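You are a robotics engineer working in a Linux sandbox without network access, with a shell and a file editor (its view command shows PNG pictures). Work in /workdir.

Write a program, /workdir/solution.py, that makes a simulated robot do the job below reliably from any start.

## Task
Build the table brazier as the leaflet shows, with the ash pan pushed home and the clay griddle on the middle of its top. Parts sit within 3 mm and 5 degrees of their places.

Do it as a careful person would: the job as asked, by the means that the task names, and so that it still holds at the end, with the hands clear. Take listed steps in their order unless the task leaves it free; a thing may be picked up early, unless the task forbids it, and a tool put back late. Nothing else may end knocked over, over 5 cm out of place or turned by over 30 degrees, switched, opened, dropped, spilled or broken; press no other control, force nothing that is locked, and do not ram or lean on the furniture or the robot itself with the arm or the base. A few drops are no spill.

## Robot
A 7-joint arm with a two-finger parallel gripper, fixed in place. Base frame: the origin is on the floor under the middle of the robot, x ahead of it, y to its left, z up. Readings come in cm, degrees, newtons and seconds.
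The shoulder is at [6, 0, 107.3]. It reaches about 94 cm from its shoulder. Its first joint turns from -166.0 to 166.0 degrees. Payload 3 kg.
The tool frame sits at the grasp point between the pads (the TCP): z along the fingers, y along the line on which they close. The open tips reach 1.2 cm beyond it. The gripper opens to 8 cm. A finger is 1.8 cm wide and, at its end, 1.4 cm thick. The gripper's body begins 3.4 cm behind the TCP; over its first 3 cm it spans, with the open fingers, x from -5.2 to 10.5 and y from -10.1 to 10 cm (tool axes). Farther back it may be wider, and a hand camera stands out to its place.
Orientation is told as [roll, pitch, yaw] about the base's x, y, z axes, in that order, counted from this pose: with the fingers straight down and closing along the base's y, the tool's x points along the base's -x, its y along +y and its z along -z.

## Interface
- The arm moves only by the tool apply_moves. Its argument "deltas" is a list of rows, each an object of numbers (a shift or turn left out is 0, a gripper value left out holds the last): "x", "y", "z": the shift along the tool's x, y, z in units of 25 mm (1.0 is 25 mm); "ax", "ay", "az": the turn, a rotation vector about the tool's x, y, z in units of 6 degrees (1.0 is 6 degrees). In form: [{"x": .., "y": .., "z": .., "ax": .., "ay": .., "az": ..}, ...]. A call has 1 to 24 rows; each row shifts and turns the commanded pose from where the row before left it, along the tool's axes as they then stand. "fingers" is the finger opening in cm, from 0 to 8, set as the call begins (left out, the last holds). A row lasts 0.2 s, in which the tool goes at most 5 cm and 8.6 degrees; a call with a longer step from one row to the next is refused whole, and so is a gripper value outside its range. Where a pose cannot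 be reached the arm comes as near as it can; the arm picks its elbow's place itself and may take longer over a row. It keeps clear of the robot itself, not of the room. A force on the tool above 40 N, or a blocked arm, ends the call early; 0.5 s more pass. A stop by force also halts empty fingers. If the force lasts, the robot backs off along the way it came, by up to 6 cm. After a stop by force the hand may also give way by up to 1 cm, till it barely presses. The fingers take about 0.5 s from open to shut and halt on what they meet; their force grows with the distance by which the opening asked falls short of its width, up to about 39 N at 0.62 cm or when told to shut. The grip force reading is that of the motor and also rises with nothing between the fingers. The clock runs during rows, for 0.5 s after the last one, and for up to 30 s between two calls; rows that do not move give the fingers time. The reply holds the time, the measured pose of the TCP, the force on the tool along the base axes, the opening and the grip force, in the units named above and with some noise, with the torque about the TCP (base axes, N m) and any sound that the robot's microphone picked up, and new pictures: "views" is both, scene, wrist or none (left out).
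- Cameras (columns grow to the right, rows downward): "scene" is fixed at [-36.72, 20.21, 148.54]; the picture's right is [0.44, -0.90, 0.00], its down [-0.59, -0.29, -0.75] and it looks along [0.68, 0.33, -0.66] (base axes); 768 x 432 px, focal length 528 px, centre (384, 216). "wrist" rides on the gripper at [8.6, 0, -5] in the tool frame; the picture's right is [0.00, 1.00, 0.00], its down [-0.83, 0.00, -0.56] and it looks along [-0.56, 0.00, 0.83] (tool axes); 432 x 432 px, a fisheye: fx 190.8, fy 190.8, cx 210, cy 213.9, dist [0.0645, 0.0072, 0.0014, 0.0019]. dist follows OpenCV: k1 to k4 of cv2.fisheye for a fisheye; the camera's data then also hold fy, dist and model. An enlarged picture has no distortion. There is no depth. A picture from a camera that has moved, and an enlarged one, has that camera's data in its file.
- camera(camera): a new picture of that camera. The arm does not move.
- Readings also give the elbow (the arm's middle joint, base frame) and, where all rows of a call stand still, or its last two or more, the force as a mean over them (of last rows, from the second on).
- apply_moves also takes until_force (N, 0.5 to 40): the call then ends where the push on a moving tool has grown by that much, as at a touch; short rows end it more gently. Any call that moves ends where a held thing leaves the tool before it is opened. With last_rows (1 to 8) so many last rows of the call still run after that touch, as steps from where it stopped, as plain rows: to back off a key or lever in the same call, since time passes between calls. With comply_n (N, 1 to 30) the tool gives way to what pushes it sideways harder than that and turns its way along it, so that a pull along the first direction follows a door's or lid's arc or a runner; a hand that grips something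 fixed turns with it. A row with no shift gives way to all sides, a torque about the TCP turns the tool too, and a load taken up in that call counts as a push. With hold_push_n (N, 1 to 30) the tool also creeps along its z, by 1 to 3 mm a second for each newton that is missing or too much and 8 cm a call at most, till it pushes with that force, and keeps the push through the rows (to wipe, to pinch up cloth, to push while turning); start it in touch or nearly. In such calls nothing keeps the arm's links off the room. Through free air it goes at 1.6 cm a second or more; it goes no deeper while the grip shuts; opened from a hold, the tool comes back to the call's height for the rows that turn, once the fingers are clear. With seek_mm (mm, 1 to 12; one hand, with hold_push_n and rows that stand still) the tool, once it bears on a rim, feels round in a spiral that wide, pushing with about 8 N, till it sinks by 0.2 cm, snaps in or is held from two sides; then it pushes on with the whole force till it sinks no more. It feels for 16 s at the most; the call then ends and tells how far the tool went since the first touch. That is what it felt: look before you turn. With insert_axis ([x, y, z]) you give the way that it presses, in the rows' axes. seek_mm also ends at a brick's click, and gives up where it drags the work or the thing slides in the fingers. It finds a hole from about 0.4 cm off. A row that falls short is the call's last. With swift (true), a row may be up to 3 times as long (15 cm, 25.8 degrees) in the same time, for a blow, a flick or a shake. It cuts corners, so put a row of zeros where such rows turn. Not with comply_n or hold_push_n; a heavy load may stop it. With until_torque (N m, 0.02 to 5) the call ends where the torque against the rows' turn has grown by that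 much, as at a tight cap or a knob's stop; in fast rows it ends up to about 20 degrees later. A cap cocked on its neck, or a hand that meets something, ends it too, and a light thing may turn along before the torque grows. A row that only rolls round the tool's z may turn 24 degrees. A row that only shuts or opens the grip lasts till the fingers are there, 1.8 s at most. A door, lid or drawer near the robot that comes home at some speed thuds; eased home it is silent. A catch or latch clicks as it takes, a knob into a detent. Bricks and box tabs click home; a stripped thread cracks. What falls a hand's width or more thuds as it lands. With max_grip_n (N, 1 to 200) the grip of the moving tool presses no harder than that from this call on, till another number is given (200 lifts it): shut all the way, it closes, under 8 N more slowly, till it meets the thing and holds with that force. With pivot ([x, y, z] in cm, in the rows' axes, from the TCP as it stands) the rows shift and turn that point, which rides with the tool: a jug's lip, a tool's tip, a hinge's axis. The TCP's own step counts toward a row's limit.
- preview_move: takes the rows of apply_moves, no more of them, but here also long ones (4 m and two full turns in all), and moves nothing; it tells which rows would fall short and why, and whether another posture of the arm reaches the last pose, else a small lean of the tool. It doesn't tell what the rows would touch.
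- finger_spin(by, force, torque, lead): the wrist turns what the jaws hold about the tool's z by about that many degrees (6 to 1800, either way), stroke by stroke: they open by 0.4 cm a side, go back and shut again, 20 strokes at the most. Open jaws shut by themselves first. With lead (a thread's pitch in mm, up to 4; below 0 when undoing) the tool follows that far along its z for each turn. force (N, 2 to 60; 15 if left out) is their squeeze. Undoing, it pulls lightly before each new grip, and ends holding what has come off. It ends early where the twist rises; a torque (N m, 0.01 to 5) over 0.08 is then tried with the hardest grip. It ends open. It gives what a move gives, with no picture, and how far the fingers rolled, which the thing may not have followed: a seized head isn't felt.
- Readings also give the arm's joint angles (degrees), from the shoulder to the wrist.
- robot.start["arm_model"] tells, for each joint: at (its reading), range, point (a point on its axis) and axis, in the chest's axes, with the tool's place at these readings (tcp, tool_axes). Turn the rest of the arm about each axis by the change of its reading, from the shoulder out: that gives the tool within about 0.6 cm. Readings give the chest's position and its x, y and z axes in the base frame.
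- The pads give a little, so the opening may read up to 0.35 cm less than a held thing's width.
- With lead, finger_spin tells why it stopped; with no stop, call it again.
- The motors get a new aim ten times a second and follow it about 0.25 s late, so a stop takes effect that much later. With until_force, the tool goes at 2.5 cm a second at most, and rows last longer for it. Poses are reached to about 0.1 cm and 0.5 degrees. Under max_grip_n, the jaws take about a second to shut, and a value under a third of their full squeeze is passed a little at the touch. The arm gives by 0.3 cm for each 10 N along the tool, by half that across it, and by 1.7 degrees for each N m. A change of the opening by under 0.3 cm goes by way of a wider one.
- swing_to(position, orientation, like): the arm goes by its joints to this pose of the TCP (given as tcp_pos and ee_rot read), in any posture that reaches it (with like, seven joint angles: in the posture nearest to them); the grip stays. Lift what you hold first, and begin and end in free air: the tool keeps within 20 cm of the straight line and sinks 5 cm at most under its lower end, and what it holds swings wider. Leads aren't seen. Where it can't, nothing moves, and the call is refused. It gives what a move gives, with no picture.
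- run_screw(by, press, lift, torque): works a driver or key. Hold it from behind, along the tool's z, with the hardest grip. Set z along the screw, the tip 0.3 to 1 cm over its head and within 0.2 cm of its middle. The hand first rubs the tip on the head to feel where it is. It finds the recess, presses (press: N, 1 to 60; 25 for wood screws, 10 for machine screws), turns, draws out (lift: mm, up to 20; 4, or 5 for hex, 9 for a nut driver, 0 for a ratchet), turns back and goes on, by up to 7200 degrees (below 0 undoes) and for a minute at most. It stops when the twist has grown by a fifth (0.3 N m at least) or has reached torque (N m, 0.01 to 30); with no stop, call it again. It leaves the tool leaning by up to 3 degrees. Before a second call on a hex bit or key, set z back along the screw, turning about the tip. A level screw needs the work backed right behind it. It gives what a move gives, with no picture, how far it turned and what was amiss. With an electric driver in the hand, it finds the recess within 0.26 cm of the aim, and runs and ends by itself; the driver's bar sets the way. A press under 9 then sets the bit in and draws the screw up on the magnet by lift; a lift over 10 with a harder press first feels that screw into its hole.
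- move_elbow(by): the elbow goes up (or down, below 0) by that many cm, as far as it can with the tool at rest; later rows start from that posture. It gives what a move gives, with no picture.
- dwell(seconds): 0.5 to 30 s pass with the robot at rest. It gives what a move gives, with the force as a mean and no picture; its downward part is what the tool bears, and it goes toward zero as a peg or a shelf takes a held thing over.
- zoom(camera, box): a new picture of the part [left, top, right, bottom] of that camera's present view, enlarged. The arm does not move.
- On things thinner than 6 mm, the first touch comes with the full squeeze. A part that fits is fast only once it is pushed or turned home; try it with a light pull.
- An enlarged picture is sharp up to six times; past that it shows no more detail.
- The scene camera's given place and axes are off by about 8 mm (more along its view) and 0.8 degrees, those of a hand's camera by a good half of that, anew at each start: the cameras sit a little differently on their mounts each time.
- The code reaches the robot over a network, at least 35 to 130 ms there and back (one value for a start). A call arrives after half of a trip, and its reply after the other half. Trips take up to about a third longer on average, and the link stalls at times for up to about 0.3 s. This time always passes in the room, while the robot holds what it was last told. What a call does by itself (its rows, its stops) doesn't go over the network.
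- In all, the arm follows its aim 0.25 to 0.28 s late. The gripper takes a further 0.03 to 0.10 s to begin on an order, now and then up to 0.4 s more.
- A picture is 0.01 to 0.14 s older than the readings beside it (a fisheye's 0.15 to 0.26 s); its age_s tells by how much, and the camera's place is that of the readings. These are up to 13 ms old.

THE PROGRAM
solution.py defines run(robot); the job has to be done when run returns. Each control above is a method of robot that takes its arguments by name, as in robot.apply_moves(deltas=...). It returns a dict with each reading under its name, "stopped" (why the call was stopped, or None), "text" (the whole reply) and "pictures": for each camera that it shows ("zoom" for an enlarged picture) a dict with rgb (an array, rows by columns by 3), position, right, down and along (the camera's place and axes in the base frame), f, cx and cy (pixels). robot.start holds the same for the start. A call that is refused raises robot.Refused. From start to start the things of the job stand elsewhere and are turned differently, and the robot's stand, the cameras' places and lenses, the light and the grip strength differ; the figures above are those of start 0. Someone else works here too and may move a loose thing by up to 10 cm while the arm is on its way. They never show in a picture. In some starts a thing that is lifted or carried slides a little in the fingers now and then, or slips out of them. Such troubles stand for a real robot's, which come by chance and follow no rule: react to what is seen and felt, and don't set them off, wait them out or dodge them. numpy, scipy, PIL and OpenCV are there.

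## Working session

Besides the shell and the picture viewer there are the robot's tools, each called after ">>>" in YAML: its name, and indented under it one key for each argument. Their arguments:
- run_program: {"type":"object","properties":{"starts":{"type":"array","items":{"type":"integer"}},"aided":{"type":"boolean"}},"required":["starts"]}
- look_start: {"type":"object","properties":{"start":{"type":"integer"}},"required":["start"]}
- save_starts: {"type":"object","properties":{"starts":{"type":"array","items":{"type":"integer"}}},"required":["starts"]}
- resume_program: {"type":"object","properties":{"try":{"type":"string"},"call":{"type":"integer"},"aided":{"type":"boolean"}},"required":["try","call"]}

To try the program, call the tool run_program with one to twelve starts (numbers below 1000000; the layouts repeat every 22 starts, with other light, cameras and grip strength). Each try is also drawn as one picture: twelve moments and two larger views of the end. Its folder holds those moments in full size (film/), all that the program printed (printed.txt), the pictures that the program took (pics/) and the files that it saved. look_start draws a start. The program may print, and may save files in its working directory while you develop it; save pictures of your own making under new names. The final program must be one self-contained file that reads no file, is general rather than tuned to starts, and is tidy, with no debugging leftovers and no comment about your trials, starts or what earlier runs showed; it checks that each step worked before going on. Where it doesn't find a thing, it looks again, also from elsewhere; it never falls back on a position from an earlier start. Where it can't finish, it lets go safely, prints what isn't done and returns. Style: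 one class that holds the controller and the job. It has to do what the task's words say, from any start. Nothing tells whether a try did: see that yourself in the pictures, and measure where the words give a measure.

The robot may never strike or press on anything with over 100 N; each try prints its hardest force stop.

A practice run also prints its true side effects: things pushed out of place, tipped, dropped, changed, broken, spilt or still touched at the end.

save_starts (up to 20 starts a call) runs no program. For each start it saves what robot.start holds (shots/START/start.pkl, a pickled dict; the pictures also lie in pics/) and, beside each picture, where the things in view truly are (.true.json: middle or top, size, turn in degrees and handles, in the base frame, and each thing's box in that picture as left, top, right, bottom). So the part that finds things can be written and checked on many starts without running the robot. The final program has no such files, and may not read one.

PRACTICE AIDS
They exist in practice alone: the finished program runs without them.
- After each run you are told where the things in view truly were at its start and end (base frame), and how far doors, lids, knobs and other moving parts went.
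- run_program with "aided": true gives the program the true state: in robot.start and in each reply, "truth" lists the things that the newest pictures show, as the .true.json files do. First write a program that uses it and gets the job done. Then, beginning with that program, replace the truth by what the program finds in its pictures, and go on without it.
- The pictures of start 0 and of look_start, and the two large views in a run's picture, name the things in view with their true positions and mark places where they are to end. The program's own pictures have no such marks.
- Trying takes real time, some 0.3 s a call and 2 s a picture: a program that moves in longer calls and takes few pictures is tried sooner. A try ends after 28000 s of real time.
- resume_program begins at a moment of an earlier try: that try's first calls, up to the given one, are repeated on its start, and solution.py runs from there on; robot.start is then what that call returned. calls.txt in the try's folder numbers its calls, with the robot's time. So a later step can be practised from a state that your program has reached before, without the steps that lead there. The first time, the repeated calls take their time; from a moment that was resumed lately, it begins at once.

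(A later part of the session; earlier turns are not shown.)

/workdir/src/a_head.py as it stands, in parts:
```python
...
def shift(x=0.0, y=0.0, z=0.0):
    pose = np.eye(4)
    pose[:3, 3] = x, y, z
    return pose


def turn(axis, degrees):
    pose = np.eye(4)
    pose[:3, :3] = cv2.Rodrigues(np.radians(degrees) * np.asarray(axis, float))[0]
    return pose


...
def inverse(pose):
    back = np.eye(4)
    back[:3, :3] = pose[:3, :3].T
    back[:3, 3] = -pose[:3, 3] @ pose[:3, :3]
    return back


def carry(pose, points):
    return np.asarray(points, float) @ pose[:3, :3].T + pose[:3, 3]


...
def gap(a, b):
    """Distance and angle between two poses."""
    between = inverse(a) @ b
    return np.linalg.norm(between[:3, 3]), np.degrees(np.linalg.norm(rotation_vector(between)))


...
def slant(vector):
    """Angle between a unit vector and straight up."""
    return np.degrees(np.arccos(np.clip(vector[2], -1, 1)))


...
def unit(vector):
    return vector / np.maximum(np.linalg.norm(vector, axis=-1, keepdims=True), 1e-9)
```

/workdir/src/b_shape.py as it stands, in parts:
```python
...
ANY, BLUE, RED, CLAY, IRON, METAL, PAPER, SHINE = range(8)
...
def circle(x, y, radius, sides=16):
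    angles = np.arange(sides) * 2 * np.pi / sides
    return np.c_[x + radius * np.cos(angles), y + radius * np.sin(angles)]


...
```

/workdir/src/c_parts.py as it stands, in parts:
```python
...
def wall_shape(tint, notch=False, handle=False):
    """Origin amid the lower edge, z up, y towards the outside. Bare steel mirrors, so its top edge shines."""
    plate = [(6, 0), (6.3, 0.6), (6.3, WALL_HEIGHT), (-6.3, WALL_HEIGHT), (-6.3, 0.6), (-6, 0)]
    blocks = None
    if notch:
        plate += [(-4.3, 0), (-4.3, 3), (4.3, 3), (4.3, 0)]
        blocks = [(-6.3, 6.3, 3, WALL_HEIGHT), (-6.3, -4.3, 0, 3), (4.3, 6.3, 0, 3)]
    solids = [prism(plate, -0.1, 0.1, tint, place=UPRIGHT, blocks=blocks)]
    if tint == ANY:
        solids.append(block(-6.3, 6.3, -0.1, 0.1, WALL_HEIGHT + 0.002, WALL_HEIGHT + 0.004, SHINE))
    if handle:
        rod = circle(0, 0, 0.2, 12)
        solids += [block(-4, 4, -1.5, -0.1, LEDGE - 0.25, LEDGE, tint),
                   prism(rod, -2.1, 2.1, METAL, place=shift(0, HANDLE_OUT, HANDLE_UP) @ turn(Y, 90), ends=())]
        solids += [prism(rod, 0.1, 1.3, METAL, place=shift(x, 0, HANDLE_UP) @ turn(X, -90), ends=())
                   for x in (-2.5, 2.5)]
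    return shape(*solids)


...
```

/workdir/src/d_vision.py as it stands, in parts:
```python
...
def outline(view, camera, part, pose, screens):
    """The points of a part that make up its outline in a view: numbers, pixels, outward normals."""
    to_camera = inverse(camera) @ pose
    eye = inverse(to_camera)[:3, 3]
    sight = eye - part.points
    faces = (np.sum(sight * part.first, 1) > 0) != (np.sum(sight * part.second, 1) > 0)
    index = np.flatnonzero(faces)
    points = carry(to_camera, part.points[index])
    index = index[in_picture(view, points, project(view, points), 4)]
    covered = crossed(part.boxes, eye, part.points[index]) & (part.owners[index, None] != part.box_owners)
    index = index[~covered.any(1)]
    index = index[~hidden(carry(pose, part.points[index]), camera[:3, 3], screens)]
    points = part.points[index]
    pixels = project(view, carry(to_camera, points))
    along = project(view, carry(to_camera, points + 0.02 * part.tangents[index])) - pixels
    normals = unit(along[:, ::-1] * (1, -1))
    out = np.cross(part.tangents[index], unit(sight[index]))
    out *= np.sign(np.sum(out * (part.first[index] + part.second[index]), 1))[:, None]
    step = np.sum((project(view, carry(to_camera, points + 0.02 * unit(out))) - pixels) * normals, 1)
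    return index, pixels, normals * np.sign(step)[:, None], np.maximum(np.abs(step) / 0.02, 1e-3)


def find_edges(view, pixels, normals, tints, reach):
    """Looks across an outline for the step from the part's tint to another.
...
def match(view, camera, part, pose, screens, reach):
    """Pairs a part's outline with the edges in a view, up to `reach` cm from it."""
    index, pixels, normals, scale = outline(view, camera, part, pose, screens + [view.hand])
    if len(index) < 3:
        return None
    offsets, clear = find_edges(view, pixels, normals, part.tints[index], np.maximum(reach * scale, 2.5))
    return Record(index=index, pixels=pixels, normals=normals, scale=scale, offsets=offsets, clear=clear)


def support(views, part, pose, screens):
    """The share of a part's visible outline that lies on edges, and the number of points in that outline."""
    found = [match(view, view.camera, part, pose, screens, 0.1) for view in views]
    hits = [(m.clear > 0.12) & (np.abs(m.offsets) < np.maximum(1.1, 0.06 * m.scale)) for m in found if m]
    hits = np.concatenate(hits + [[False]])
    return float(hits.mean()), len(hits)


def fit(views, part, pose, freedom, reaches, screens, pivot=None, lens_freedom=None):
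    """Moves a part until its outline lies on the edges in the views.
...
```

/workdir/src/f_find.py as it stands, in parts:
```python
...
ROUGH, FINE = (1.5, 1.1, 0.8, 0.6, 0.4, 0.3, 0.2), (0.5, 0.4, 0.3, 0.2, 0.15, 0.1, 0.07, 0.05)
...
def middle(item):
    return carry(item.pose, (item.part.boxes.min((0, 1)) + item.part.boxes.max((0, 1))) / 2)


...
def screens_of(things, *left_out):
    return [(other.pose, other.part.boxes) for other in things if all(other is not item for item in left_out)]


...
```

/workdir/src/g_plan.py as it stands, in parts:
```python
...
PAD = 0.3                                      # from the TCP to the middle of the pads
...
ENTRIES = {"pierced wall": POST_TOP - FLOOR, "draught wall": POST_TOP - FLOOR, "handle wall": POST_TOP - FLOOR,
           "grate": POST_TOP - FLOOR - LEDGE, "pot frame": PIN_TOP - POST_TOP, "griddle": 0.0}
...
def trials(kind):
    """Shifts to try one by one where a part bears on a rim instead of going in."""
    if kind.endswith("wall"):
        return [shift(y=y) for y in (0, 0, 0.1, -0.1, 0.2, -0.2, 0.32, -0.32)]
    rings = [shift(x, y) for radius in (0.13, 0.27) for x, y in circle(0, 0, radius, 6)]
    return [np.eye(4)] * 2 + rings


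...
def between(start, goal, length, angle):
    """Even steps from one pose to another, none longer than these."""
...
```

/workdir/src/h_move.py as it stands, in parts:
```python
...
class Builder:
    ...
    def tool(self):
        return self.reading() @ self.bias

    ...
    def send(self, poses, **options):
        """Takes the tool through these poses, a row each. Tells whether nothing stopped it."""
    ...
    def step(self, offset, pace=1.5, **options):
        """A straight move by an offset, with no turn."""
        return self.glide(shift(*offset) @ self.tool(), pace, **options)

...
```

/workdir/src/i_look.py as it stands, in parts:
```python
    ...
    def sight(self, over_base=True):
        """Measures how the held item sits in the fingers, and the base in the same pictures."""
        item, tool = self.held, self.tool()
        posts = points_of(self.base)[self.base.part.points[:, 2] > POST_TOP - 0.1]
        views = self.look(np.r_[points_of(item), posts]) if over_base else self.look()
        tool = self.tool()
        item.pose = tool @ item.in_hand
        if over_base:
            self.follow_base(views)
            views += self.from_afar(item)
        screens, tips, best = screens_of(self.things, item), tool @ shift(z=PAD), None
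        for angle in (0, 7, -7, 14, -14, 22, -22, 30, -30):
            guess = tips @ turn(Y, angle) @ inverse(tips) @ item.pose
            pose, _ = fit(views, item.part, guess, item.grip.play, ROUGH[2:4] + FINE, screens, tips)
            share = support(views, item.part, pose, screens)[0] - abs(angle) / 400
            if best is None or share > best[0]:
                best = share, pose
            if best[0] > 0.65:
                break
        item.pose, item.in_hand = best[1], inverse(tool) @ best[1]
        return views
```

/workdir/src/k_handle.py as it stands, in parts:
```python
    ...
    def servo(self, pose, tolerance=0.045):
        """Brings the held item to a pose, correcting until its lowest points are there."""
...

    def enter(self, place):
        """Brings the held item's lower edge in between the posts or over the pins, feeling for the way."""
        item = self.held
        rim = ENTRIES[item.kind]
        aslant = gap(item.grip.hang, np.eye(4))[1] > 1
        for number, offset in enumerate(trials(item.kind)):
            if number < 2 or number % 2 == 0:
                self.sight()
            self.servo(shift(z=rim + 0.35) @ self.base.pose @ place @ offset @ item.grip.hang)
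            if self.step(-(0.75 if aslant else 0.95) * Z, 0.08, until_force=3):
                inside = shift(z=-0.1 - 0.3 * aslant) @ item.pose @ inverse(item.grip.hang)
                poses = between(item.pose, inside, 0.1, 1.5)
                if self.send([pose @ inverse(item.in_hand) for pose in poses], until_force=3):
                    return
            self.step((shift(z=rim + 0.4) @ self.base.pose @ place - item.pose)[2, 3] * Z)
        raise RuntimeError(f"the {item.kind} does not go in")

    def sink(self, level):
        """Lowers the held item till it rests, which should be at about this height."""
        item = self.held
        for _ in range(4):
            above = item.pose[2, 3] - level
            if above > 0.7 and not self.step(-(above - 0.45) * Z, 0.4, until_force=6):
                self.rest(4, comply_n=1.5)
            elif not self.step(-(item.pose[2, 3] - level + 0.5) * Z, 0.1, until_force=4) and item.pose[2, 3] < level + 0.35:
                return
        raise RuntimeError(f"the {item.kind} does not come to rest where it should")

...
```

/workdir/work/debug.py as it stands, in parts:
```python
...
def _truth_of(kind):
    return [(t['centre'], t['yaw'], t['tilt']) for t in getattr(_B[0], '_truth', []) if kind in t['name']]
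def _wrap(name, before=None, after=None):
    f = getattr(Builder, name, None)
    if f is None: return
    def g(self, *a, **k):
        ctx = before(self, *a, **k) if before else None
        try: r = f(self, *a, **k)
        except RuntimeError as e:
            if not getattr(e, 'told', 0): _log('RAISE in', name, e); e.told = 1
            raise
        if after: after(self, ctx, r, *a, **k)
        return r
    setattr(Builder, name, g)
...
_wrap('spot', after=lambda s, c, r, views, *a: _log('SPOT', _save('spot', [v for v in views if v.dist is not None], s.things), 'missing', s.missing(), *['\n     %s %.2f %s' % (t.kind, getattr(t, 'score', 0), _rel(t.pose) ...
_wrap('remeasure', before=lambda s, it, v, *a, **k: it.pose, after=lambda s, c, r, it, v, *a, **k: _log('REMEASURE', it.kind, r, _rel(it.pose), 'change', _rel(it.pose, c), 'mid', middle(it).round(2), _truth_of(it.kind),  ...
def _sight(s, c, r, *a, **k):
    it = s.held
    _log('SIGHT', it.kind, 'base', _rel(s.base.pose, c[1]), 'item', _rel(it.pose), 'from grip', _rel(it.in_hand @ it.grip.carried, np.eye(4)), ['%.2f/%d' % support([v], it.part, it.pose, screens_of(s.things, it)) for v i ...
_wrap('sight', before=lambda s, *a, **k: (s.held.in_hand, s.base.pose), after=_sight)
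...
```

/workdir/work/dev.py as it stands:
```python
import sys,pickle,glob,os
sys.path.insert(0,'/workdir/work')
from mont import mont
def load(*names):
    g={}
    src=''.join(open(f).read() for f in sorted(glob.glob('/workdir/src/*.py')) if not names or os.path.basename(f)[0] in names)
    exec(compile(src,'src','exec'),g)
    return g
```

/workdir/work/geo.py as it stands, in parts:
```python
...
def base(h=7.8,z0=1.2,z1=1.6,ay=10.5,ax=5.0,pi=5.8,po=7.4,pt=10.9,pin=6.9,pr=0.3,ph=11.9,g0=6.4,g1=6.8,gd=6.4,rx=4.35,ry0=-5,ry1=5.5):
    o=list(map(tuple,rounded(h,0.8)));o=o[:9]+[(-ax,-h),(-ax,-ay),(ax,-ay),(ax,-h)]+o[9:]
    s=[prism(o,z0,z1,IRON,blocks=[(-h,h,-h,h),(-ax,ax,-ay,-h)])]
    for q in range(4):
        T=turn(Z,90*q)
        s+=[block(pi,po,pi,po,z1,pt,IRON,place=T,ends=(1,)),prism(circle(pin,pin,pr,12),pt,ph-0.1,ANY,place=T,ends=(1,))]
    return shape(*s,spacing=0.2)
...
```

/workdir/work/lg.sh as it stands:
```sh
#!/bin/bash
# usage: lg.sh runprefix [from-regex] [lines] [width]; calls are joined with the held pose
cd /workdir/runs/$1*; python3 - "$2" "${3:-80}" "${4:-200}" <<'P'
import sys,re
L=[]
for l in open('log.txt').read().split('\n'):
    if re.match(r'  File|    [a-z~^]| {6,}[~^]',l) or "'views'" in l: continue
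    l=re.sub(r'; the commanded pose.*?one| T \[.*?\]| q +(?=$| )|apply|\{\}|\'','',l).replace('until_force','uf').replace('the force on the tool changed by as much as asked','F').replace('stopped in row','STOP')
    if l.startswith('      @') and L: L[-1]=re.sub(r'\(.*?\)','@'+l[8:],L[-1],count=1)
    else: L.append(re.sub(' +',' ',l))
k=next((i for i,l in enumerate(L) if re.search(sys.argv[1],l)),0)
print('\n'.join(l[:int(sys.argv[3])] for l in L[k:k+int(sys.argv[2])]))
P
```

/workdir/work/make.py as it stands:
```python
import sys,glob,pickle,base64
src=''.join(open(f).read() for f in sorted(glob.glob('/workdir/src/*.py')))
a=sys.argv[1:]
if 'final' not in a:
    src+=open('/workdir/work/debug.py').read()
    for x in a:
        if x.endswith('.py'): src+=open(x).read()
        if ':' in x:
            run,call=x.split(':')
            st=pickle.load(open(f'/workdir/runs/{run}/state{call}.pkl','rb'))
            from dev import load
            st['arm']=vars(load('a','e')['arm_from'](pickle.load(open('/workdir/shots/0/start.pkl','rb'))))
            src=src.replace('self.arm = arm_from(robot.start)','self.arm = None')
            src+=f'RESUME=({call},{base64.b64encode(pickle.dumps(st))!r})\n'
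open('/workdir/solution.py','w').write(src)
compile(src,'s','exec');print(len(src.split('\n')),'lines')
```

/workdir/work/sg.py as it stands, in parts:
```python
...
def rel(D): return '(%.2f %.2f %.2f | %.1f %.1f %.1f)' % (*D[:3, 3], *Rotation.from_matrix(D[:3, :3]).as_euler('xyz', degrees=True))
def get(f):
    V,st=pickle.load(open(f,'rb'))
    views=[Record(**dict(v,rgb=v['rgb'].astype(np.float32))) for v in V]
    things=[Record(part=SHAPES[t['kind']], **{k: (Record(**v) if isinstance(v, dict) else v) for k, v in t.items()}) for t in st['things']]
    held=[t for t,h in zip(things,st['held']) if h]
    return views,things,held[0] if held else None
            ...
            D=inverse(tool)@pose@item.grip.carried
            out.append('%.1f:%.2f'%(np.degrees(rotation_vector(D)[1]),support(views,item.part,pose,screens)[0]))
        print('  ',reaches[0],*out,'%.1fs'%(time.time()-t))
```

```bash
cd /workdir/work; cat > sg2.py <<'E'
from sg import *
ims=[]
for f,angle in (('../runs/023_start9/d004_sight_handle_wall.pkl',3),('../runs/021_start9/d014_sight_handle_wall.pkl',-9)):
    views,things,item=get(f); tool=views[0].hand[0]
    screens,tips=screens_of(things,item),tool@shift(z=PAD)
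    guess=tips@turn(Y,angle)@inverse(tips)@tool@inverse(item.grip.carried)
    pose,_=fit(views,item.part,guess,item.grip.play,FINE[1:],screens,tips)
    print(rel(inverse(tool)@pose@item.grip.carried))
    v=views[1]; S=3
    im=cv2.resize(np.clip(v.rgb[...,::-1],0,255).astype(np.uint8),None,fx=S,fy=S,interpolation=cv2.INTER_CUBIC)
    m=match(v,v.camera,item.part,pose,screens,0.1)
    hit=(m.clear>0.12)&(np.abs(m.offsets)<np.maximum(1.1,0.06*m.scale))
    for p,h,c in zip(m.pixels,hit,m.clear): cv2.circle(im,tuple(np.round(((p+.5)*S-.5)*8).astype(int)),12,(0,255,0) if h else (255,0,255) if c>0.12 else (0,0,255),-1,cv2.LINE_AA,3)
    ims.append(im[600:1100])
cv2.imwrite('m1.png',np.vstack(ims))
E
python3 sg2.py
```

```text
(-0.10 0.02 0.20 | 0.0 3.3 0.1)
(0.17 -0.04 0.20 | -0.3 -9.4 -0.2)
```

View /workdir/work/m1.png

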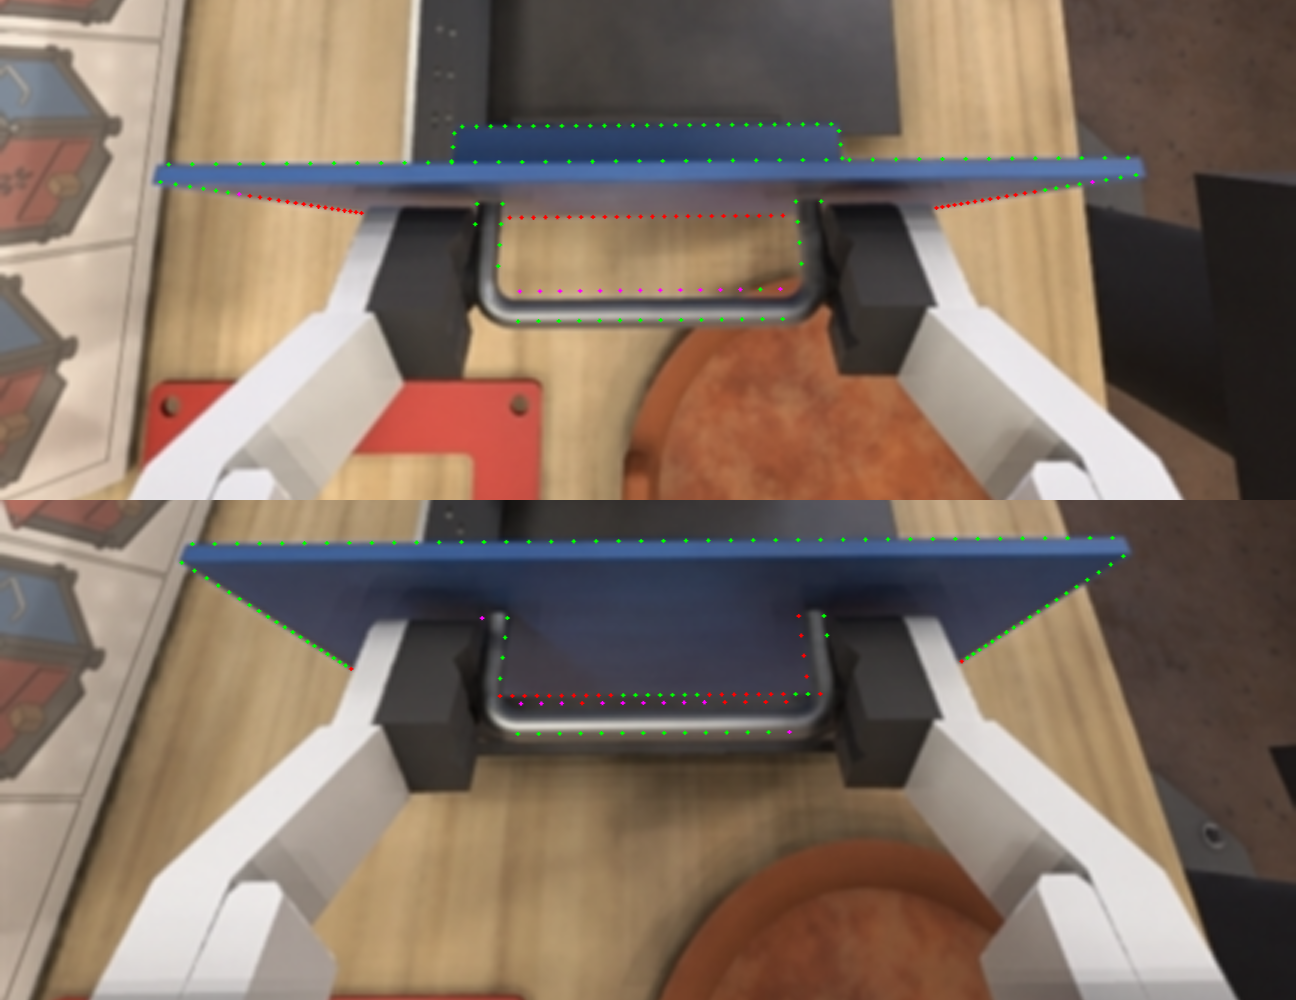

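```bash
cd /workdir; cat > work/ed.py <<'E'
def sub(f,a,b,n=1):
    f='/workdir/src/'+f if '/' not in f else f
    s=open(f).read(); assert s.count(a)>=1,(f,a); assert n!=1 or s.count(a)==1,('many',f,a); open(f,'w').write(s.replace(a,b))
E
cd work; python3 - <<'E'
from ed import sub
sub('c_parts.py','rod = circle(0, 0, 0.2, 12)','rod = circle(0, 0, 0.17, 12)')
sub('d_vision.py','''    """The points of a part that make up its outline in a view: numbers, pixels, outward normals."""''',
'''    """The points of a part that make up its outline in a view: numbers, pixels, outward normals, pixels per cm."""''')
sub('d_vision.py','''    offsets, clear = find_edges(view, pixels, normals, part.tints[index], np.maximum(reach * scale, 2.5))
''','''    sight = unit(carry(inverse(pose), camera[:3, 3]) - part.points[index])
    facing = np.maximum(np.sum(sight * part.first[index], 1), np.sum(sight * part.second[index], 1))
    tints = np.where((facing < 0.2) & np.isin(part.tints[index], (BLUE, RED)), ANY, part.tints[index])
    offsets, clear = find_edges(view, pixels, normals, tints, np.maximum(reach * scale, 2.5))
''')
sub('d_vision.py','''    """Pairs a part's outline with the edges in a view, up to `reach` cm from it."""''','''    """Pairs a part's outline with the edges in a view, up to `reach` cm from it.

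    Enamel mirrors at a grazing angle, so there its tint does not count.
    """''')
sub('d_vision.py','''def support(views, part, pose, screens):
    """The share of a part's visible outline that lies on edges, and the number of points in that outline."""
    found = [match(view, view.camera, part, pose, screens, 0.1) for view in views]
    hits = [(m.clear > 0.12) & (np.abs(m.offsets) < np.maximum(1.1, 0.06 * m.scale)) for m in found if m]
    hits = np.concatenate(hits + [[False]])
    return float(hits.mean()), len(hits)
''','''def support(views, part, pose, screens, evenly=False):
    """The share of a part's visible outline that lies on edges, and the number of points in that outline.

    With `evenly`, the small solids of the part count for about as much as the large ones.
    """
    found = [m for m in (match(view, view.camera, part, pose, screens, 0.1) for view in views) if m]
    if not found:
        return 0.0, 0
    hits = np.concatenate([(m.clear > 0.12) & (np.abs(m.offsets) < np.maximum(1.1, 0.06 * m.scale)) for m in found])
    owners = np.concatenate([part.owners[m.index] for m in found])
    return float(np.average(hits, weights=1 / (np.bincount(owners)[owners] + 25) if evenly else None)), len(hits)
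''')
sub('/workdir/work/sg.py','pose,screens)[0]','pose,screens,True)[0]')
E
python3 sg.py ../runs/023*/d00[34]*.pkl ../runs/021*/d01[34]*.pkl ../runs/021*/d00[38]*.pkl ../runs/022*/d005*.pkl;  python3 sg2.py
```

```text
../runs/023_start9/d003_sight_handle_wall.pkl handle wall 1
   0.2 -0.1:0.54 2.3:0.83 -4.1:0.62 9.9:0.64 -11.1:0.61 18.3:0.37 -21.1:0.37 0.1s
   0.4 2.2:0.83 2.2:0.84 -4.2:0.63 9.9:0.62 -11.3:0.63 18.1:0.37 -15.8:0.48 0.1s
   0.8 2.2:0.85 2.2:0.85 -4.2:0.64 2.7:0.80 -11.1:0.58 16.9:0.48 -15.6:0.46 0.2s
../runs/023_start9/d004_sight_handle_wall.pkl handle wall 2
   0.2 -0.4:0.55 3.4:0.86 -4.5:0.62 9.1:0.66 -10.4:0.50 18.7:0.36 -20.2:0.46 0.2s
   0.4 3.4:0.91 3.4:0.89 -4.4:0.55 3.4:0.89 -9.6:0.44 17.3:0.48 -15.1:0.69 0.3s
   0.8 3.4:0.90 3.4:0.90 -2.6:0.41 3.4:0.90 -9.5:0.43 10.7:0.51 -14.7:0.70 0.4s
../runs/021_start9/d013_sight_handle_wall.pkl handle wall 2
   0.2 -0.2:0.72 2.4:0.32 -4.5:0.68 10.5:0.36 -11.1:0.64 18.8:0.47 -13.7:0.71 0.2s
   0.4 -5.8:0.82 -0.5:0.69 -5.8:0.81 10.6:0.36 -10.1:0.52 18.2:0.52 -13.3:0.71 0.3s
   0.8 -5.8:0.81 -5.8:0.81 -5.8:0.82 13.5:0.46 -8.5:0.67 17.3:0.45 -8.7:0.66 0.4s
../runs/021_start9/d014_sight_handle_wall.pkl handle wall 2
   0.2 -3.0:0.66 4.3:0.51 -7.0:0.59 10.7:0.31 -11.8:0.60 20.2:0.37 -23.4:0.59 0.2s
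   0.4 -8.0:0.57 0.5:0.63 -9.4:0.67 8.6:0.36 -9.5:0.67 20.5:0.41 -17.4:0.57 0.3s
   0.8 -9.4:0.67 -9.2:0.67 -9.4:0.67 -3.1:0.50 -9.4:0.67 18.0:0.47 -9.5:0.67 0.4s
../runs/021_start9/d003_sight_pierced_wall.pkl pierced wall 3
   0.2 0.3:0.89 3.1:0.84 -0.2:0.90 8.5:0.77 -5.9:0.73 16.2:0.60 -19.1:0.51 0.3s
   0.4 0.4:0.88 0.6:0.89 0.0:0.89 6.0:0.79 -0.3:0.90 14.4:0.66 -19.3:0.53 0.4s
   0.8 0.4:0.88 0.6:0.89 0.0:0.90 0.9:0.88 -0.3:0.90 11.0:0.76 -9.7:0.68 0.6s
../runs/021_start9/d008_sight_handle_wall.pkl handle wall 3
   0.2 0.3:0.78 1.9:0.72 -1.4:0.74 6.7:0.68 -7.3:0.59 16.0:0.52 -18.9:0.49 0.3s
   0.4 0.3:0.78 0.5:0.76 0.2:0.77 4.5:0.71 -2.8:0.68 14.2:0.54 -16.9:0.50 0.4s
   0.8 0.3:0.78 0.5:0.77 0.2:0.78 0.6:0.72 0.2:0.77 12.0:0.57 -15.9:0.56 0.6s
../runs/022_start9/d005_sight_handle_wall.pkl handle wall 1
   0.2 -0.5:0.95 4.5:0.53 -4.5:0.78 11.0:0.60 -11.1:0.43 19.0:0.42 -16.2:0.47 0.1s
   0.4 -0.6:0.93 -0.5:0.95 -3.9:0.73 10.5:0.60 -11.1:0.48 18.5:0.40 -11.4:0.58 0.1s
   0.8 -0.6:0.95 -0.5:0.93 -0.6:0.95 -0.5:0.95 -10.6:0.57 14.8:0.39 -11.2:0.48 0.2s
(-0.04 0.00 0.15 | -0.0 3.4 0.1)
(0.16 -0.03 0.20 | -0.3 -9.4 -0.2)
```

```bash
cd /workdir/work; python3 - <<'E'
from ed import sub
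sub('i_look.py','''        for angle in (0, 7, -7, 14, -14, 22, -22, 30, -30):
            guess = tips @ turn(Y, angle) @ inverse(tips) @ item.pose
            pose, _ = fit(views, item.part, guess, item.grip.play, ROUGH[2:4] + FINE, screens, tips)
            share = support(views, item.part, pose, screens)[0] - abs(angle) / 400
            if best is None or share > best[0]:
                best = share, pose
            if best[0] > 0.65:
                break
''','''        for angle in (0, 3, -3, 6, -6, 10, -10, 15, -15, 22, -22, 30, -30):
            guess = tips @ turn(Y, angle) @ inverse(tips) @ item.pose
            pose, _ = fit(views, item.part, guess, item.grip.play, ROUGH[2:4] + FINE, screens, tips)
            share = support(views, item.part, pose, screens, evenly=True)[0] - gap(pose, item.pose)[1] / 200
            if best is None or share > best[0]:
                best = share, pose
            if best[0] > 0.88 - abs(angle) / 70:
                break
''')
sub('/workdir/work/debug.py',"screens_of(s.things, it)) for v in r], middle(it).round(2), _truth_of(it.kind),","screens_of(s.things, it), True) for v in r], _err(it),")
sub('/workdir/work/debug.py',"'mid', middle(it).round(2), _truth_of(it.kind),","_err(it),")
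sub('/workdir/work/debug.py',"def _wrap(name,","""def _err(it):
    T = _truth_of(it.kind)
    if not T: return ''
    c, yaw, tilt = min(T, key=lambda t: np.linalg.norm(middle(it) - t[0]))
    return 'err %s tilt %.0f/%d' % ((middle(it) - c).round(1), slant(it.pose[:3, 2]), tilt)
def _wrap(name,""")
E
python3 make.py 021_start9:79
```

```text
1563 lines
```

>>> resume_program:
  try: "021_start9"
  call: 79
  aided: true

```text
start 9: the program ran to its end; ended at 210 s after 61 calls; force stops 0; side effects: br side0 is still touched; picture: runs/024_start9/film.png
truly, at the start (base frame, cm): pierced wall middle [41.3, 39.5, 79.3], turned 1.0 degrees; handle wall middle [40.9, 59.4, 75.5], turned 157.0 degrees; handle wall middle [41.3, 47.4, 79.3], turned 1.0 degrees; draught wall middle [41.4, 36.2, 79.3], turned 1.0 degrees; ash pan middle [58.5, 45.9, 75.7], turned 10.0 degrees; fire grate middle [59.1, 63.5, 75.5], turned 9.0 degrees; pot frame middle [1.0, 62.5, 75.0], turned 0.0 degrees; clay griddle middle [4.8, 43.1, 75.5], turned 87.0 degrees; wall rack middle [41.3, 42.3, 75.1], turned 1.0 degrees
truly, at the end (base frame, cm): pierced wall middle [23.6, 57.2, 80.3], turned 0.0 degrees; handle wall middle [18.0, 50.5, 89.5], turned 90.0 degrees; handle wall middle [30.3, 50.6, 80.3], turned -90.0 degrees; draught wall middle [41.4, 36.2, 79.3], turned 1.0 degrees; ash pan middle [58.5, 45.9, 75.7], turned 10.0 degrees; fire grate middle [59.1, 63.5, 75.5], turned 9.0 degrees; pot frame middle [1.0, 62.5, 75.0], turned 0.0 degrees; clay griddle middle [4.8, 43.1, 75.5], turned 87.0 degrees; brazier base middle [23.5, 49.2, 79.9], turned 0.0 degrees; wall rack middle [41.3, 42.3, 75.1], turned 1.0 degrees; brazier leaflet middle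 [26.5, 80.4, 87.3], turned 0.0 degrees
 raise RuntimeError(f"the {item.kind} does not go in")
RuntimeError: the handle wall does not go in

calls 139 t 210.3 real 67 cpu 17
```

```bash
cd /workdir; work/lg.sh 024 'SIGHT' 42 210 | cut -c1-210 | sed 's/ q \[[^]]*\]//; s/the force on.*//'
```

```text
SIGHT handle wall base (0.00 0.00 0.00 | 0.0 0.0 0.0) item (16.07 5.92 3.09 | 58.6 -0.3 156.5) from grip (-0.11 -0.02 0.22 | 0.0 8.1 0.1) [0.82/213] err [-0. 0.1 0. ] tilt 59/59 d003_sight_handle_wall
 #93 t158.6 23 (-6.36 -0.05 19.71 | 0.4 38.9 -179.2) F [0.7, -0.1, -2.2] w 5.19 20.7 
SIGHT handle wall base (0.02 0.01 -0.00 | 0.0 0.0 0.0) item (-6.58 -0.01 12.00 | 14.6 -0.0 90.3) from grip (-0.01 0.02 0.25 | 0.1 6.4 0.3) [0.95/196, 0.94/196, 0.00/26] err [0. 0. 0.1] tilt 15/15 d004_sight_han
 #97 t160.8 2 {uf: 6} @(-6.59 -0.01 11.41 | 13.2 0.0 89.8) F [0.4, -0.5, -2.2] w 5.19 20.6
 #98 t161.6 1 {uf: 6} @(-6.65 -0.04 11.34 | 13.2 0.0 89.7) F [0.3, 0.2, -1.7] w 5.19 20.6
 #99 t162.3 1 {uf: 6} @(-6.64 -0.07 11.27 | 13.2 0.1 89.6) F [-0.4, -0.6, -2.7] w 5.19 20.5
 #100 t164.2 10 {uf: 3} @(-6.66 -0.07 11.04 | 13.2 0.1 89.6) F [-0.2, 0.2, -2.7] w 5.19 20.5 STOP 6: 
 #101 t164.9 1 @(-6.64 -0.08 11.29 | 13.2 0.0 89.7) F [-0.4, -1.0, -2.6] w 5.19 20.0
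SIGHT handle wall base (-0.00 0.00 -0.01 | 0.0 0.0 -0.0) item (-6.69 -0.01 11.26 | 13.8 -0.4 89.7) from grip (0.00 0.04 0.25 | 0.4 5.8 0.7) [0.91/190, 0.94/190] err [0. 0.1 0.1] tilt 14/14 d005_sight_handle_wal
 #105 t170.3 1 {uf: 6} @(-6.60 0.05 11.23 | 12.7 -0.2 90.2) F [0.0, -0.8, -3.0] w 5.19 20.7
 #106 t173.2 10 {uf: 3} @(-6.61 0.04 10.47 | 12.7 -0.2 90.2) F [-0.6, 0.8, -2.3] w 5.17 19.9 STOP 10: 
 #107 t173.9 1 @(-6.66 -0.01 11.23 | 12.8 -0.2 90.3) F [0.4, 0.9, -2.4] w 5.17 20.5
SIGHT handle wall base (-0.02 -0.01 0.00 | 0.0 -0.0 0.0) item (-6.64 -0.01 11.29 | 12.6 -0.1 90.1) from grip (-0.01 0.04 0.26 | 0.3 5.9 0.8) [0.93/189, 0.95/189] err [-0. 0.1 0.1] tilt 13/13 d006_sight_handle_w
 #111 t179.0 1 {uf: 6} @(-6.65 0.09 11.24 | 12.6 -0.1 90.1) F [-0.4, 0.5, -2.1] w 5.17 20.4
 #112 t179.9 1 {uf: 6} @(-6.67 -0.00 11.23 | 13.1 -0.0 89.7) F [1.0, 0.6, -1.7] w 5.17 20.3
 #113 t181.3 10 {uf: 3} @(-6.69 0.02 11.05 | 12.9 -0.3 89.9) F [-0.1, -0.2, -0.3] w 5.17 20.3 STOP 4: 
 #114 t182.1 1 @(-6.70 -0.04 11.29 | 12.9 -0.1 90.0) F [0.7, 0.0, -2.3] w 5.17 20.3
 #115 t182.9 1 {uf: 6} @(-6.45 0.04 11.26 | 12.9 -0.1 90.0) F [0.1, 0.1, -1.6] w 5.17 20.5
 #116 t184.5 10 {uf: 3} @(-6.43 0.03 11.12 | 12.9 -0.1 89.9) F [0.2, -0.4, -3.0] w 5.17 20.3 STOP 5: 
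 #117 t185.3 1 @(-6.45 0.03 11.27 | 12.9 -0.1 90.0) F [0.2, 0.3, -2.4] w 5.17 20.0
SIGHT handle wall base (0.02 0.01 -0.00 | 0.0 -0.0 0.0) item (-6.48 0.01 11.27 | 13.4 -0.2 89.9) from grip (0.02 0.04 0.26 | 0.4 5.5 0.8) [0.93/188, 0.97/188] err [0. 0.1 0.1] tilt 13/13 d007_sight_handle_wall
 #121 t190.4 1 {uf: 6} @(-6.86 -0.02 11.22 | 13.4 -0.1 89.8) F [-0.5, 0.1, -2.2] w 5.17 19.8
 #122 t191.2 1 {uf: 6} @(-6.76 0.04 11.36 | 12.8 0.3 89.8) F [0.0, 0.1, -1.8] w 5.17 20.9
 #123 t193.0 10 {uf: 3} @(-6.73 0.04 11.13 | 12.9 0.3 89.9) F [-0.5, -0.4, -1.3] w 5.17 20.4 STOP 6: 
 #124 t193.8 1 @(-6.77 0.00 11.25 | 12.8 0.3 89.9) F [0.1, -0.5, -2.9] w 5.17 19.6
 #125 t194.7 2 {uf: 6} @(-6.35 0.04 11.27 | 13.0 -0.2 90.4) F [-0.4, 0.3, -1.5] w 5.17 20.1
 #126 t195.5 1 {uf: 6} @(-6.44 -0.01 11.23 | 12.9 0.3 89.8) F [0.6, 0.4, -2.3] w 5.17 20.3
 #127 t196.9 10 {uf: 3} @(-6.35 -0.02 11.17 | 12.9 0.3 89.8) F [0.2, -0.6, -3.1] w 5.17 20.1 STOP 4: 
 #128 t197.6 1 @(-6.43 -0.05 11.21 | 12.9 0.3 89.9) F [-0.7, 0.3, -2.7] w 5.17 19.8
SIGHT handle wall base (0.02 -0.00 -0.00 | 0.0 -0.0 0.0) item (-6.56 -0.01 11.25 | 14.0 0.2 90.0) from grip (0.03 0.02 0.27 | 0.4 4.4 0.7) [0.91/188, 0.93/188] err [-0. 0.1 0.2] tilt 14/14 d008_sight_handle_wal
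 #132 t203.3 2 {uf: 6} @(-7.08 0.03 11.25 | 13.2 0.0 90.1) F [0.8, -0.1, -2.4] w 5.17 19.5
 #133 t204.1 1 {uf: 6} @(-6.91 -0.05 11.32 | 13.2 0.0 90.1) F [0.2, -0.2, -2.3] w 5.17 20.0
 #134 t205.7 10 {uf: 3} @(-6.84 -0.04 11.11 | 13.1 -0.1 90.0) F [0.7, 0.8, -1.1] w 5.17 20.2 STOP 5: 
 #135 t206.5 1 @(-6.88 0.05 11.30 | 13.2 0.0 90.1) F [-0.5, 0.1, -3.0] w 5.17 20.1
 #136 t207.4 2 {uf: 6} @(-6.22 -0.03 11.27 | 13.2 0.0 90.1) F [0.0, -0.3, -2.2] w 5.17 20.4
 #137 t208.2 1 {uf: 6} @(-6.33 -0.04 11.19 | 13.2 0.0 90.1) F [-0.2, 0.4, -2.6] w 5.17 20.4
 #138 t209.6 10 {uf: 3} @(-6.28 -0.05 11.13 | 13.2 0.0 90.1) F [0.3, -0.8, -2.5] w 5.17 20.4 STOP 4: 
 #139 t210.3 1 @(-6.33 -0.08 11.26 | 13.2 0.0 90.1) F [-0.1, 0.1, -2.0] w 5.17 20.1
RAISE in enter the handle wall does not go in
Traceback (most recent call last):
RuntimeError: the handle wall does not go in
```

```bash
cd /workdir/work; python3 - <<'E'
from ed import sub
s=open('/workdir/src/k_handle.py').read()
a=s.index('    def enter(');b=s.index('    def sink(')
s=s[:a]+'''    def enter(self, place):
        """Brings the held item's lower edge in between the posts or over the pins, feeling for the way."""
        item = self.held
        aslant = gap(item.grip.hang, np.eye(4))[1] > 1
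        for number, offset in enumerate(trials(item.kind)):
            if number % 3 < 2 and (number < 2 or aslant) or number % 3 == 0:
                self.sight()
            mouth = shift(z=ENTRIES[item.kind]) @ self.base.pose @ place
            self.servo(shift(z=0.4) @ mouth @ offset @ item.grip.hang)
            self.step(-(0.8 if aslant else 1.05) * Z, 0.08, until_force=3)
            if aslant and item.pose[2, 3] < mouth[2, 3] - 0.2:
                upright = shift(z=-0.3) @ item.pose @ inverse(item.grip.hang)
                self.send([pose @ inverse(item.in_hand) for pose in between(item.pose, upright, 0.1, 1.5)], until_force=4)
            if item.pose[2, 3] < mouth[2, 3] - 0.42:
                return
            self.step((mouth[2, 3] + 0.45 - item.pose[2, 3]) * Z)
        raise RuntimeError(f"the {item.kind} does not go in")

'''+s[b:]
s=s.replace("if number % 3 < 2 and (number < 2 or aslant) or number % 3 == 0:","if number < 2 or number % 3 == 0:")
open('/workdir/src/k_handle.py','w').write(s)
sub('g_plan.py','(0, 0, 0.1, -0.1, 0.2, -0.2, 0.32, -0.32)','(0, 0, 0.08, -0.08, 0, 0.15, -0.15, 0.05, -0.05, 0.23, -0.23, 0.32, -0.32)')
sub('/workdir/work/lg.sh',"q +(?=$| )|apply","q +(?=$| )| q \\[.*?\\]|: the force on the tool changed by as.*|apply")
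E
python3 make.py 021_start9:79
```

```text
1564 lines
```

>>> resume_program:
  try: "021_start9"
  call: 79
  aided: true

```text
start 9: the program ran to its end; ended at 518 s after 236 calls; force stops 0; side effects: br grate is still touched; picture: runs/025_start9/film.png
truly, at the start (base frame, cm): pierced wall middle [41.3, 39.5, 79.3], turned 1.0 degrees; handle wall middle [40.9, 59.4, 75.5], turned 157.0 degrees; handle wall middle [41.3, 47.4, 79.3], turned 1.0 degrees; draught wall middle [41.4, 36.2, 79.3], turned 1.0 degrees; ash pan middle [58.5, 45.9, 75.7], turned 10.0 degrees; fire grate middle [59.1, 63.5, 75.5], turned 9.0 degrees; pot frame middle [1.0, 62.5, 75.0], turned 0.0 degrees; clay griddle middle [4.8, 43.1, 75.5], turned 87.0 degrees; wall rack middle [41.3, 42.3, 75.1], turned 1.0 degrees
truly, at the end (base frame, cm): pierced wall middle [23.6, 57.2, 80.3], turned 0.0 degrees; handle wall middle [16.7, 50.6, 80.3], turned 90.0 degrees; handle wall middle [30.3, 50.6, 80.3], turned -90.0 degrees; draught wall middle [23.4, 44.0, 80.3], turned 0.0 degrees; ash pan middle [23.5, 48.5, 77.5], turned 0.0 degrees; fire grate middle [24.7, 50.6, 86.9], turned 1.0 degrees; pot frame middle [1.0, 62.5, 75.0], turned 0.0 degrees; clay griddle middle [4.8, 43.1, 75.5], turned 87.0 degrees; brazier base middle [23.5, 49.2, 79.9], turned 0.0 degrees; wall rack middle [41.3, 42.3, 75.1], turned 1.0 degrees; brazier leaflet middle [26.5, 80.4, 87.3], turned 0.0 degrees
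er
    raise RuntimeError(f"the {item.kind} does not go in")
RuntimeError: the grate does not go in

calls 314 t 518.2 real 297 cpu 35
```

```bash
cd /workdir; grep -n -E 'INSTALL|TAKE|SLIDE|SIGHT|RAISE' runs/025*/log.txt | sed 's/base ([^)]*)//' | cut -c1-190 | head -24; work/lg.sh 025 'INSTALL ash' 48 150
```

```text
1:INSTALL handle wall call 79 cpu 1
6:TAKE handle wall (0.00 1.69 6.64 | -180.0 82.0 -90.0)
17:SIGHT handle wall  item (15.83 5.39 4.08 | 67.3 -0.2 156.6) from grip (0.00 -0.00 0.10 | -0.0 -0.8 -0.0) ['0.85/178'] err [-0.   0.2  0. ] tilt 67/67 d003_sight_handle_wall
20:SIGHT handle wall  item (-6.29 0.06 12.13 | 11.1 0.7 90.0) from grip (-0.01 -0.00 0.10 | -0.1 1.3 -0.1) ['0.92/181', '0.87/181'] err [0.  0.1 0.1] tilt 11/11 d004_sight_handle_wall
38:TAKE handle wall (-0.00 0.00 8.50 | 0.0 -0.0 0.0)
49:SIGHT handle wall  item (-6.63 0.13 12.10 | -0.1 -0.2 89.6) from grip (0.02 0.01 -0.03 | 0.0 -0.3 0.2) ['0.91/186', '0.94/186', '0.18/108'] err [-0. -0.  0.] tilt 0/0 d007_sight_handle_wa
67:TAKE handle wall (-0.00 0.00 8.50 | 0.0 -0.0 0.0)
78:SIGHT handle wall  item (-6.62 -0.07 12.12 | 0.2 -0.4 89.5) from grip (-0.02 0.01 -0.11 | 0.0 -0.1 0.2) ['0.93/181', '0.94/181', '0.22/106'] err [-0.   0.1  0.1] tilt 0/0 d010_sight_handl
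90:SIGHT handle wall  item (-6.70 -0.05 11.36 | -0.1 0.2 90.0) from grip (-0.02 0.01 -0.11 | 0.1 -0.0 0.2) ['0.91/166', '0.92/166', '0.24/106'] err [-0.   0.   0.1] tilt 0/0 d011_sight_handl
104:INSTALL draught wall call 158 cpu 9
108:TAKE draught wall (-0.00 0.00 8.50 | 0.0 -0.0 0.0)
119:SIGHT draught wall  item (0.22 -6.40 12.23 | -0.3 0.0 -0.1) from grip (0.08 -0.00 -0.01 | 0.1 -0.3 0.3) ['0.81/157', '0.75/157', '0.46/98'] err [0.1 0.1 0. ] tilt 0/0 d015_sight_draught_
135:INSTALL ash pan call 182 cpu 11
139:TAKE ash pan (-0.00 -1.60 1.60 | 0.0 -0.0 90.0)
149:SIGHT ash pan  item (35.80 -9.06 2.80 | 1.0 -0.2 9.3) from grip (-0.07 -0.01 0.14 | -0.1 -1.1 0.1) ['0.91/89'] err [ 0.   0.2 -0. ] tilt 1/0 d019_sight_ash_pan
153:SIGHT ash pan  item (-0.09 -19.52 2.19 | -2.0 0.4 0.2) from grip (-0.07 -0.02 0.10 | -0.4 1.0 -0.0) ['0.94/89', '0.92/89', '0.80/94'] err [-0.   0.1 -0.2] tilt 2/1 d020_sight_ash_pan
187:INSTALL grate call 225 cpu 14
191:SLIDE grate (35.99 12.99 4.38 | -0.0 -20.0 0.0) [-2.8 -2.8  0. ]
203:TAKE grate (-0.00 0.00 2.65 | 0.0 -0.0 0.0)
213:SIGHT grate  item (32.22 11.02 2.88 | 0.0 -0.1 6.8) from grip (-0.07 -0.01 0.22 | -0.0 -0.4 0.1) ['0.56/392'] err [-1.6 -0.1 -0. ] tilt 0/0 d028_sight_grate
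216:SIGHT grate  item (-0.05 0.08 12.01 | 0.2 -0.1 -0.0) from grip (-0.06 -0.01 0.21 | 0.0 -0.6 0.1) ['0.54/392', '0.52/392', '0.29/263'] err [-1.5  0.1  0. ] tilt 0/0 d029_sight_grate
232:SIGHT grate  item (0.12 0.01 11.45 | -0.3 -3.5 0.1) from grip (0.12 0.01 0.09 | 0.4 -4.2 -0.0) ['0.43/396', '0.53/396'] err [-1.6  0.1  0.2] tilt 4/0 d030_sight_grate
248:SIGHT grate  item (0.27 0.13 11.18 | -0.3 -0.7 0.0) from grip (0.08 0.01 0.18 | 0.9 -5.2 -0.5) ['0.40/392', '0.43/392'] err [-1.7  0.1 -0. ] tilt 1/2 d031_sight_grate
272:SIGHT grate  item (0.10 -0.13 11.29 | 0.5 -0.5 -0.6) from grip (-0.02 -0.00 0.24 | 0.3 -5.7 0.1) ['0.54/387', '0.55/387'] err [-1.6  0.1  0. ] tilt 1/1 d032_sight_grate
INSTALL ash pan call 182 cpu 11
 #183 t318.6 24 (34.95 -3.85 14.82 | 0.1 -4.9 -49.3) F [0.5, 0.1, -0.5] w 1.71 0.2 
REMEASURE ash pan True (35.76 -9.12 0.00 | -0.0 0.0 8.8) change (-0.60 0.17 -0.00 | 0.0 0.0 0.6) err [0. 0.2 0. ] tilt 0/0 d017_re_ash_pan
TAKE ash pan (-0.00 -1.60 1.60 | 0.0 -0.0 90.0)
 #186 t324.3 20 {fingers: 3.3} (36.05 -10.88 7.60 | 0.3 0.2 99.0) F [0.0, 0.4, -0.3] w 3.34 0.0 
REMEASURE ash pan True (35.75 -9.13 -0.00 | -0.0 0.0 9.5) change (-0.01 -0.01 -0.01 | 0.0 0.0 0.7) err [-0. 0.2 0. ] tilt 0/0 d018_re_ash_pan
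 #189 t327.3 3 {uf: 6} (36.08 -10.75 4.07 | -0.3 0.2 99.4) F [0.3, -0.2, 0.7] w 3.34 0.0
 #190 t329.2 7 {uf: 5} (36.02 -10.82 1.66 | -0.3 0.2 99.3) F [0.3, 0.6, -0.6] w 3.34 0.0 
 #191 t330.8 4 {fingers: 0.0} (36.01 -10.82 1.64 | -0.2 0.2 99.4) F [-0.08, -0.11, 0.28] w 1.42 21.8
 #192 t332.6 6 {uf: 15} @(35.85 -9.15 2.91 | 0.1 -0.2 9.3) F [0.3, -0.3, -2.3] w 1.42 21.4
SIGHT ash pan base (0.00 0.00 0.00 | -0.0 0.0 0.0) item (35.80 -9.06 2.80 | 1.0 -0.2 9.3) from grip (-0.07 -0.01 0.14 | -0.1 -1.1 0.1) [0.91/89] err [
 #194 t339.1 24 (-0.13 -21.34 12.61 | 0.2 1.1 90.1) F [0.1, -1.0, -1.5] w 1.42 22.1 
 #195 t340.5 4 (-0.05 -21.20 3.94 | 0.0 1.0 90.2) F [0.1, 0.7, -1.0] w 1.42 21.8
SIGHT ash pan base (0.00 0.00 0.00 | -0.0 0.0 -0.0) item (-0.09 -19.52 2.19 | -2.0 0.4 0.2) from grip (-0.07 -0.02 0.10 | -0.4 1.0 -0.0) [0.94/89, 0.9
 #199 t342.6 2 {uf: 6} @(0.02 -19.59 2.17 | -0.2 0.3 0.2) F [0.2, -0.3, -1.5] w 1.42 22.0
 #200 t343.4 1 {uf: 6} @(-0.01 -19.44 2.16 | 0.2 -0.0 -0.2) F [-0.1, 0.1, -2.7] w 1.42 22.0
 #201 t344.2 1 {uf: 6} @(0.03 -19.57 2.11 | 0.2 -0.0 -0.3) F [0.3, -0.8, -1.9] w 1.42 21.9
 #202 t344.9 1 {uf: 6} @(-0.00 -19.49 2.04 | 0.2 -0.0 -0.3) F [-0.1, -0.9, -2.4] w 1.42 22.1
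 #203 t350.3 24 {uf: 5} (-0.02 -14.40 3.71 | -0.4 -1.2 89.7) F [-0.8, 1.1, -1.6] w 1.42 22.6 
 #204 t351.1 1 {uf: 5} @(0.01 -12.33 1.96 | 0.2 -0.0 -0.3) F [0.3, 0.3, -1.1] w 1.42 21.8
 #205 t352.6 7 {uf: 4} @(0.03 -12.25 1.73 | 0.2 -0.0 -0.3) F [-0.1, 0.0, -2.7] w 1.42 22.4 STOP 5
 #206 t354.0 3 {fingers: 3.3} (0.04 -14.00 3.41 | -0.4 -1.2 89.7) F [0.04, -0.1, -0.19] w 3.3 0.1
 #207 t356.9 5 {uf: 10} (-0.03 -14.13 9.10 | -0.4 -1.2 89.7) F [0.4, -0.6, -0.1] w 3.3 0.2
 #208 t361.0 17 (2.33 -8.31 16.53 | -0.1 9.7 -22.2) F [-0.3, 0.0, -0.3] w 3.3 0.0 
REMEASURE ash pan True (0.01 -12.28 1.71 | -0.0 -0.0 -0.7) change (0.01 -0.08 -0.09 | -0.0 -0.0 -0.7) err [ 0.1 0.1 -0.1] tilt 0/0 d021_re_ash_pan
 #211 t366.6 19 {fingers: 0.0} (-0.18 -17.33 7.12 | -0.1 -25.1 90.1) F [-0.3, -0.4, 0.3] w 0.0 17.3 
 #212 t368.3 4 {uf: 6} (0.23 -17.41 4.19 | 0.1 -25.0 90.0) F [-0.5, 0.0, 0.0] w 0.0 17.4
 #213 t371.0 20 {uf: 5} (0.22 -14.66 4.11 | 0.1 -25.0 90.0) F [-0.3, 0.0, 0.7] w 0.0 17.2 STOP 11
 #214 t372.0 2 (0.20 -16.82 5.15 | 0.1 -25.1 90.0) F [-0.1, -1.1, 0.2] w 0.0 17.2
 #215 t376.1 16 (2.55 -5.50 16.36 | -0.2 9.7 8.7) F [0.4, -0.2, 0.2] w 0.0 17.1 
REMEASURE ash pan True (0.08 -10.13 1.67 | 0.3 -0.1 0.0) change (0.08 0.54 -0.13 | 0.3 -0.1 0.0) err [ 0.1 0.1 -0.1] tilt 0/0 d022_re_ash_pan
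 #218 t381.0 15 {fingers: 0.0} (-0.04 -15.20 7.17 | 0.1 -24.9 89.6) F [0.4, -0.1, 0.1] w 0.0 17.4 
 #219 t382.8 4 {uf: 6} (0.07 -15.12 4.19 | 0.1 -24.8 90.0) F [-0.1, -0.5, -0.2] w 0.0 16.7
 #220 t385.9 13 {uf: 5} (0.10 -11.22 4.30 | 0.2 -24.8 90.0) F [0.9, -0.8, -0.5] w 0.0 17.2 
 #221 t388.3 13 {uf: 3.5} (0.10 -10.85 4.34 | 0.1 -24.8 90.0) F [-0.5, -0.1, 0.3] w 0.0 16.9 STOP 9
 #222 t389.2 2 (0.03 -12.98 5.25 | 0.1 -24.9 90.0) F [-0.3, 0.8, -0.3] w 0.0 17.1
 #223 t392.6 11 (1.01 0.27 16.47 | 0.1 9.8 70.2) F [0.4, -0.1, -0.4] w 0.0 17.5 
REMEASURE ash pan True (0.03 -6.67 1.82 | 0.1 0.0 -0.0) change (0.03 0.16 0.02 | 0.1 0.0 -0.0) err [0. 0.1 0. ] tilt 0/0 d023_re_ash_pan
INSTALL grate call 225 cpu 14
 #226 t396.7 12 (31.34 13.49 13.84 | -0.0 -20.0 -10.2) F [0.0, 0.3, -0.6] w 0.0 17.1 
REMEASURE grate True (35.54 12.99 -0.01 | -0.0 0.0 8.2) change (-0.05 0.18 -0.00 | 0.0 0.0 -0.0) err [-0. 0.2 0. ] tilt 0/0 d024_re_grate
SLIDE grate (35.99 12.99 4.38 | -0.0 -20.0 0.0) [-2.8 -2.8 0. ]
 #229 t400.2 3 {fingers: 0.0} (36.09 12.79 10.43 | -0.3 -19.9 -0.2) F [-0.1, 1.1, -1.2] w 0.0 17.7
REMEASURE grate True (35.55 12.97 -0.01 | -0.0 0.0 8.3) change (0.00 -0.02 -0.01 | 0.0 0.0 0.0) err [-0. 0.1 -0. ] tilt 0/0 d025_re_grate
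 #232 t404.0 7 {uf: 6} (35.99 13.07 5.04 | 0.4 -20.3 0.0) F [0.1, 0.1, 0.6] w 0.0 16.7 
 #233 t406.3 11 {uf: 4} (36.03 12.99 4.45 | 0.3 -20.2 0.1) F [0.7, -1.0, 0.4] w 0.0 16.7 STOP 9
 #234 t407.5 3 (36.04 13.03 4.45 | 0.4 -20.3 0.0) F [-0.3, -0.3, 4.8] w 0.0 17.0
 #235 t410.1 10 {uf: 15} (33.12 10.27 4.41 | 0.5 -20.3 0.0) F [1.2, 1.5, 4.3] w 0.0 17.6 
```

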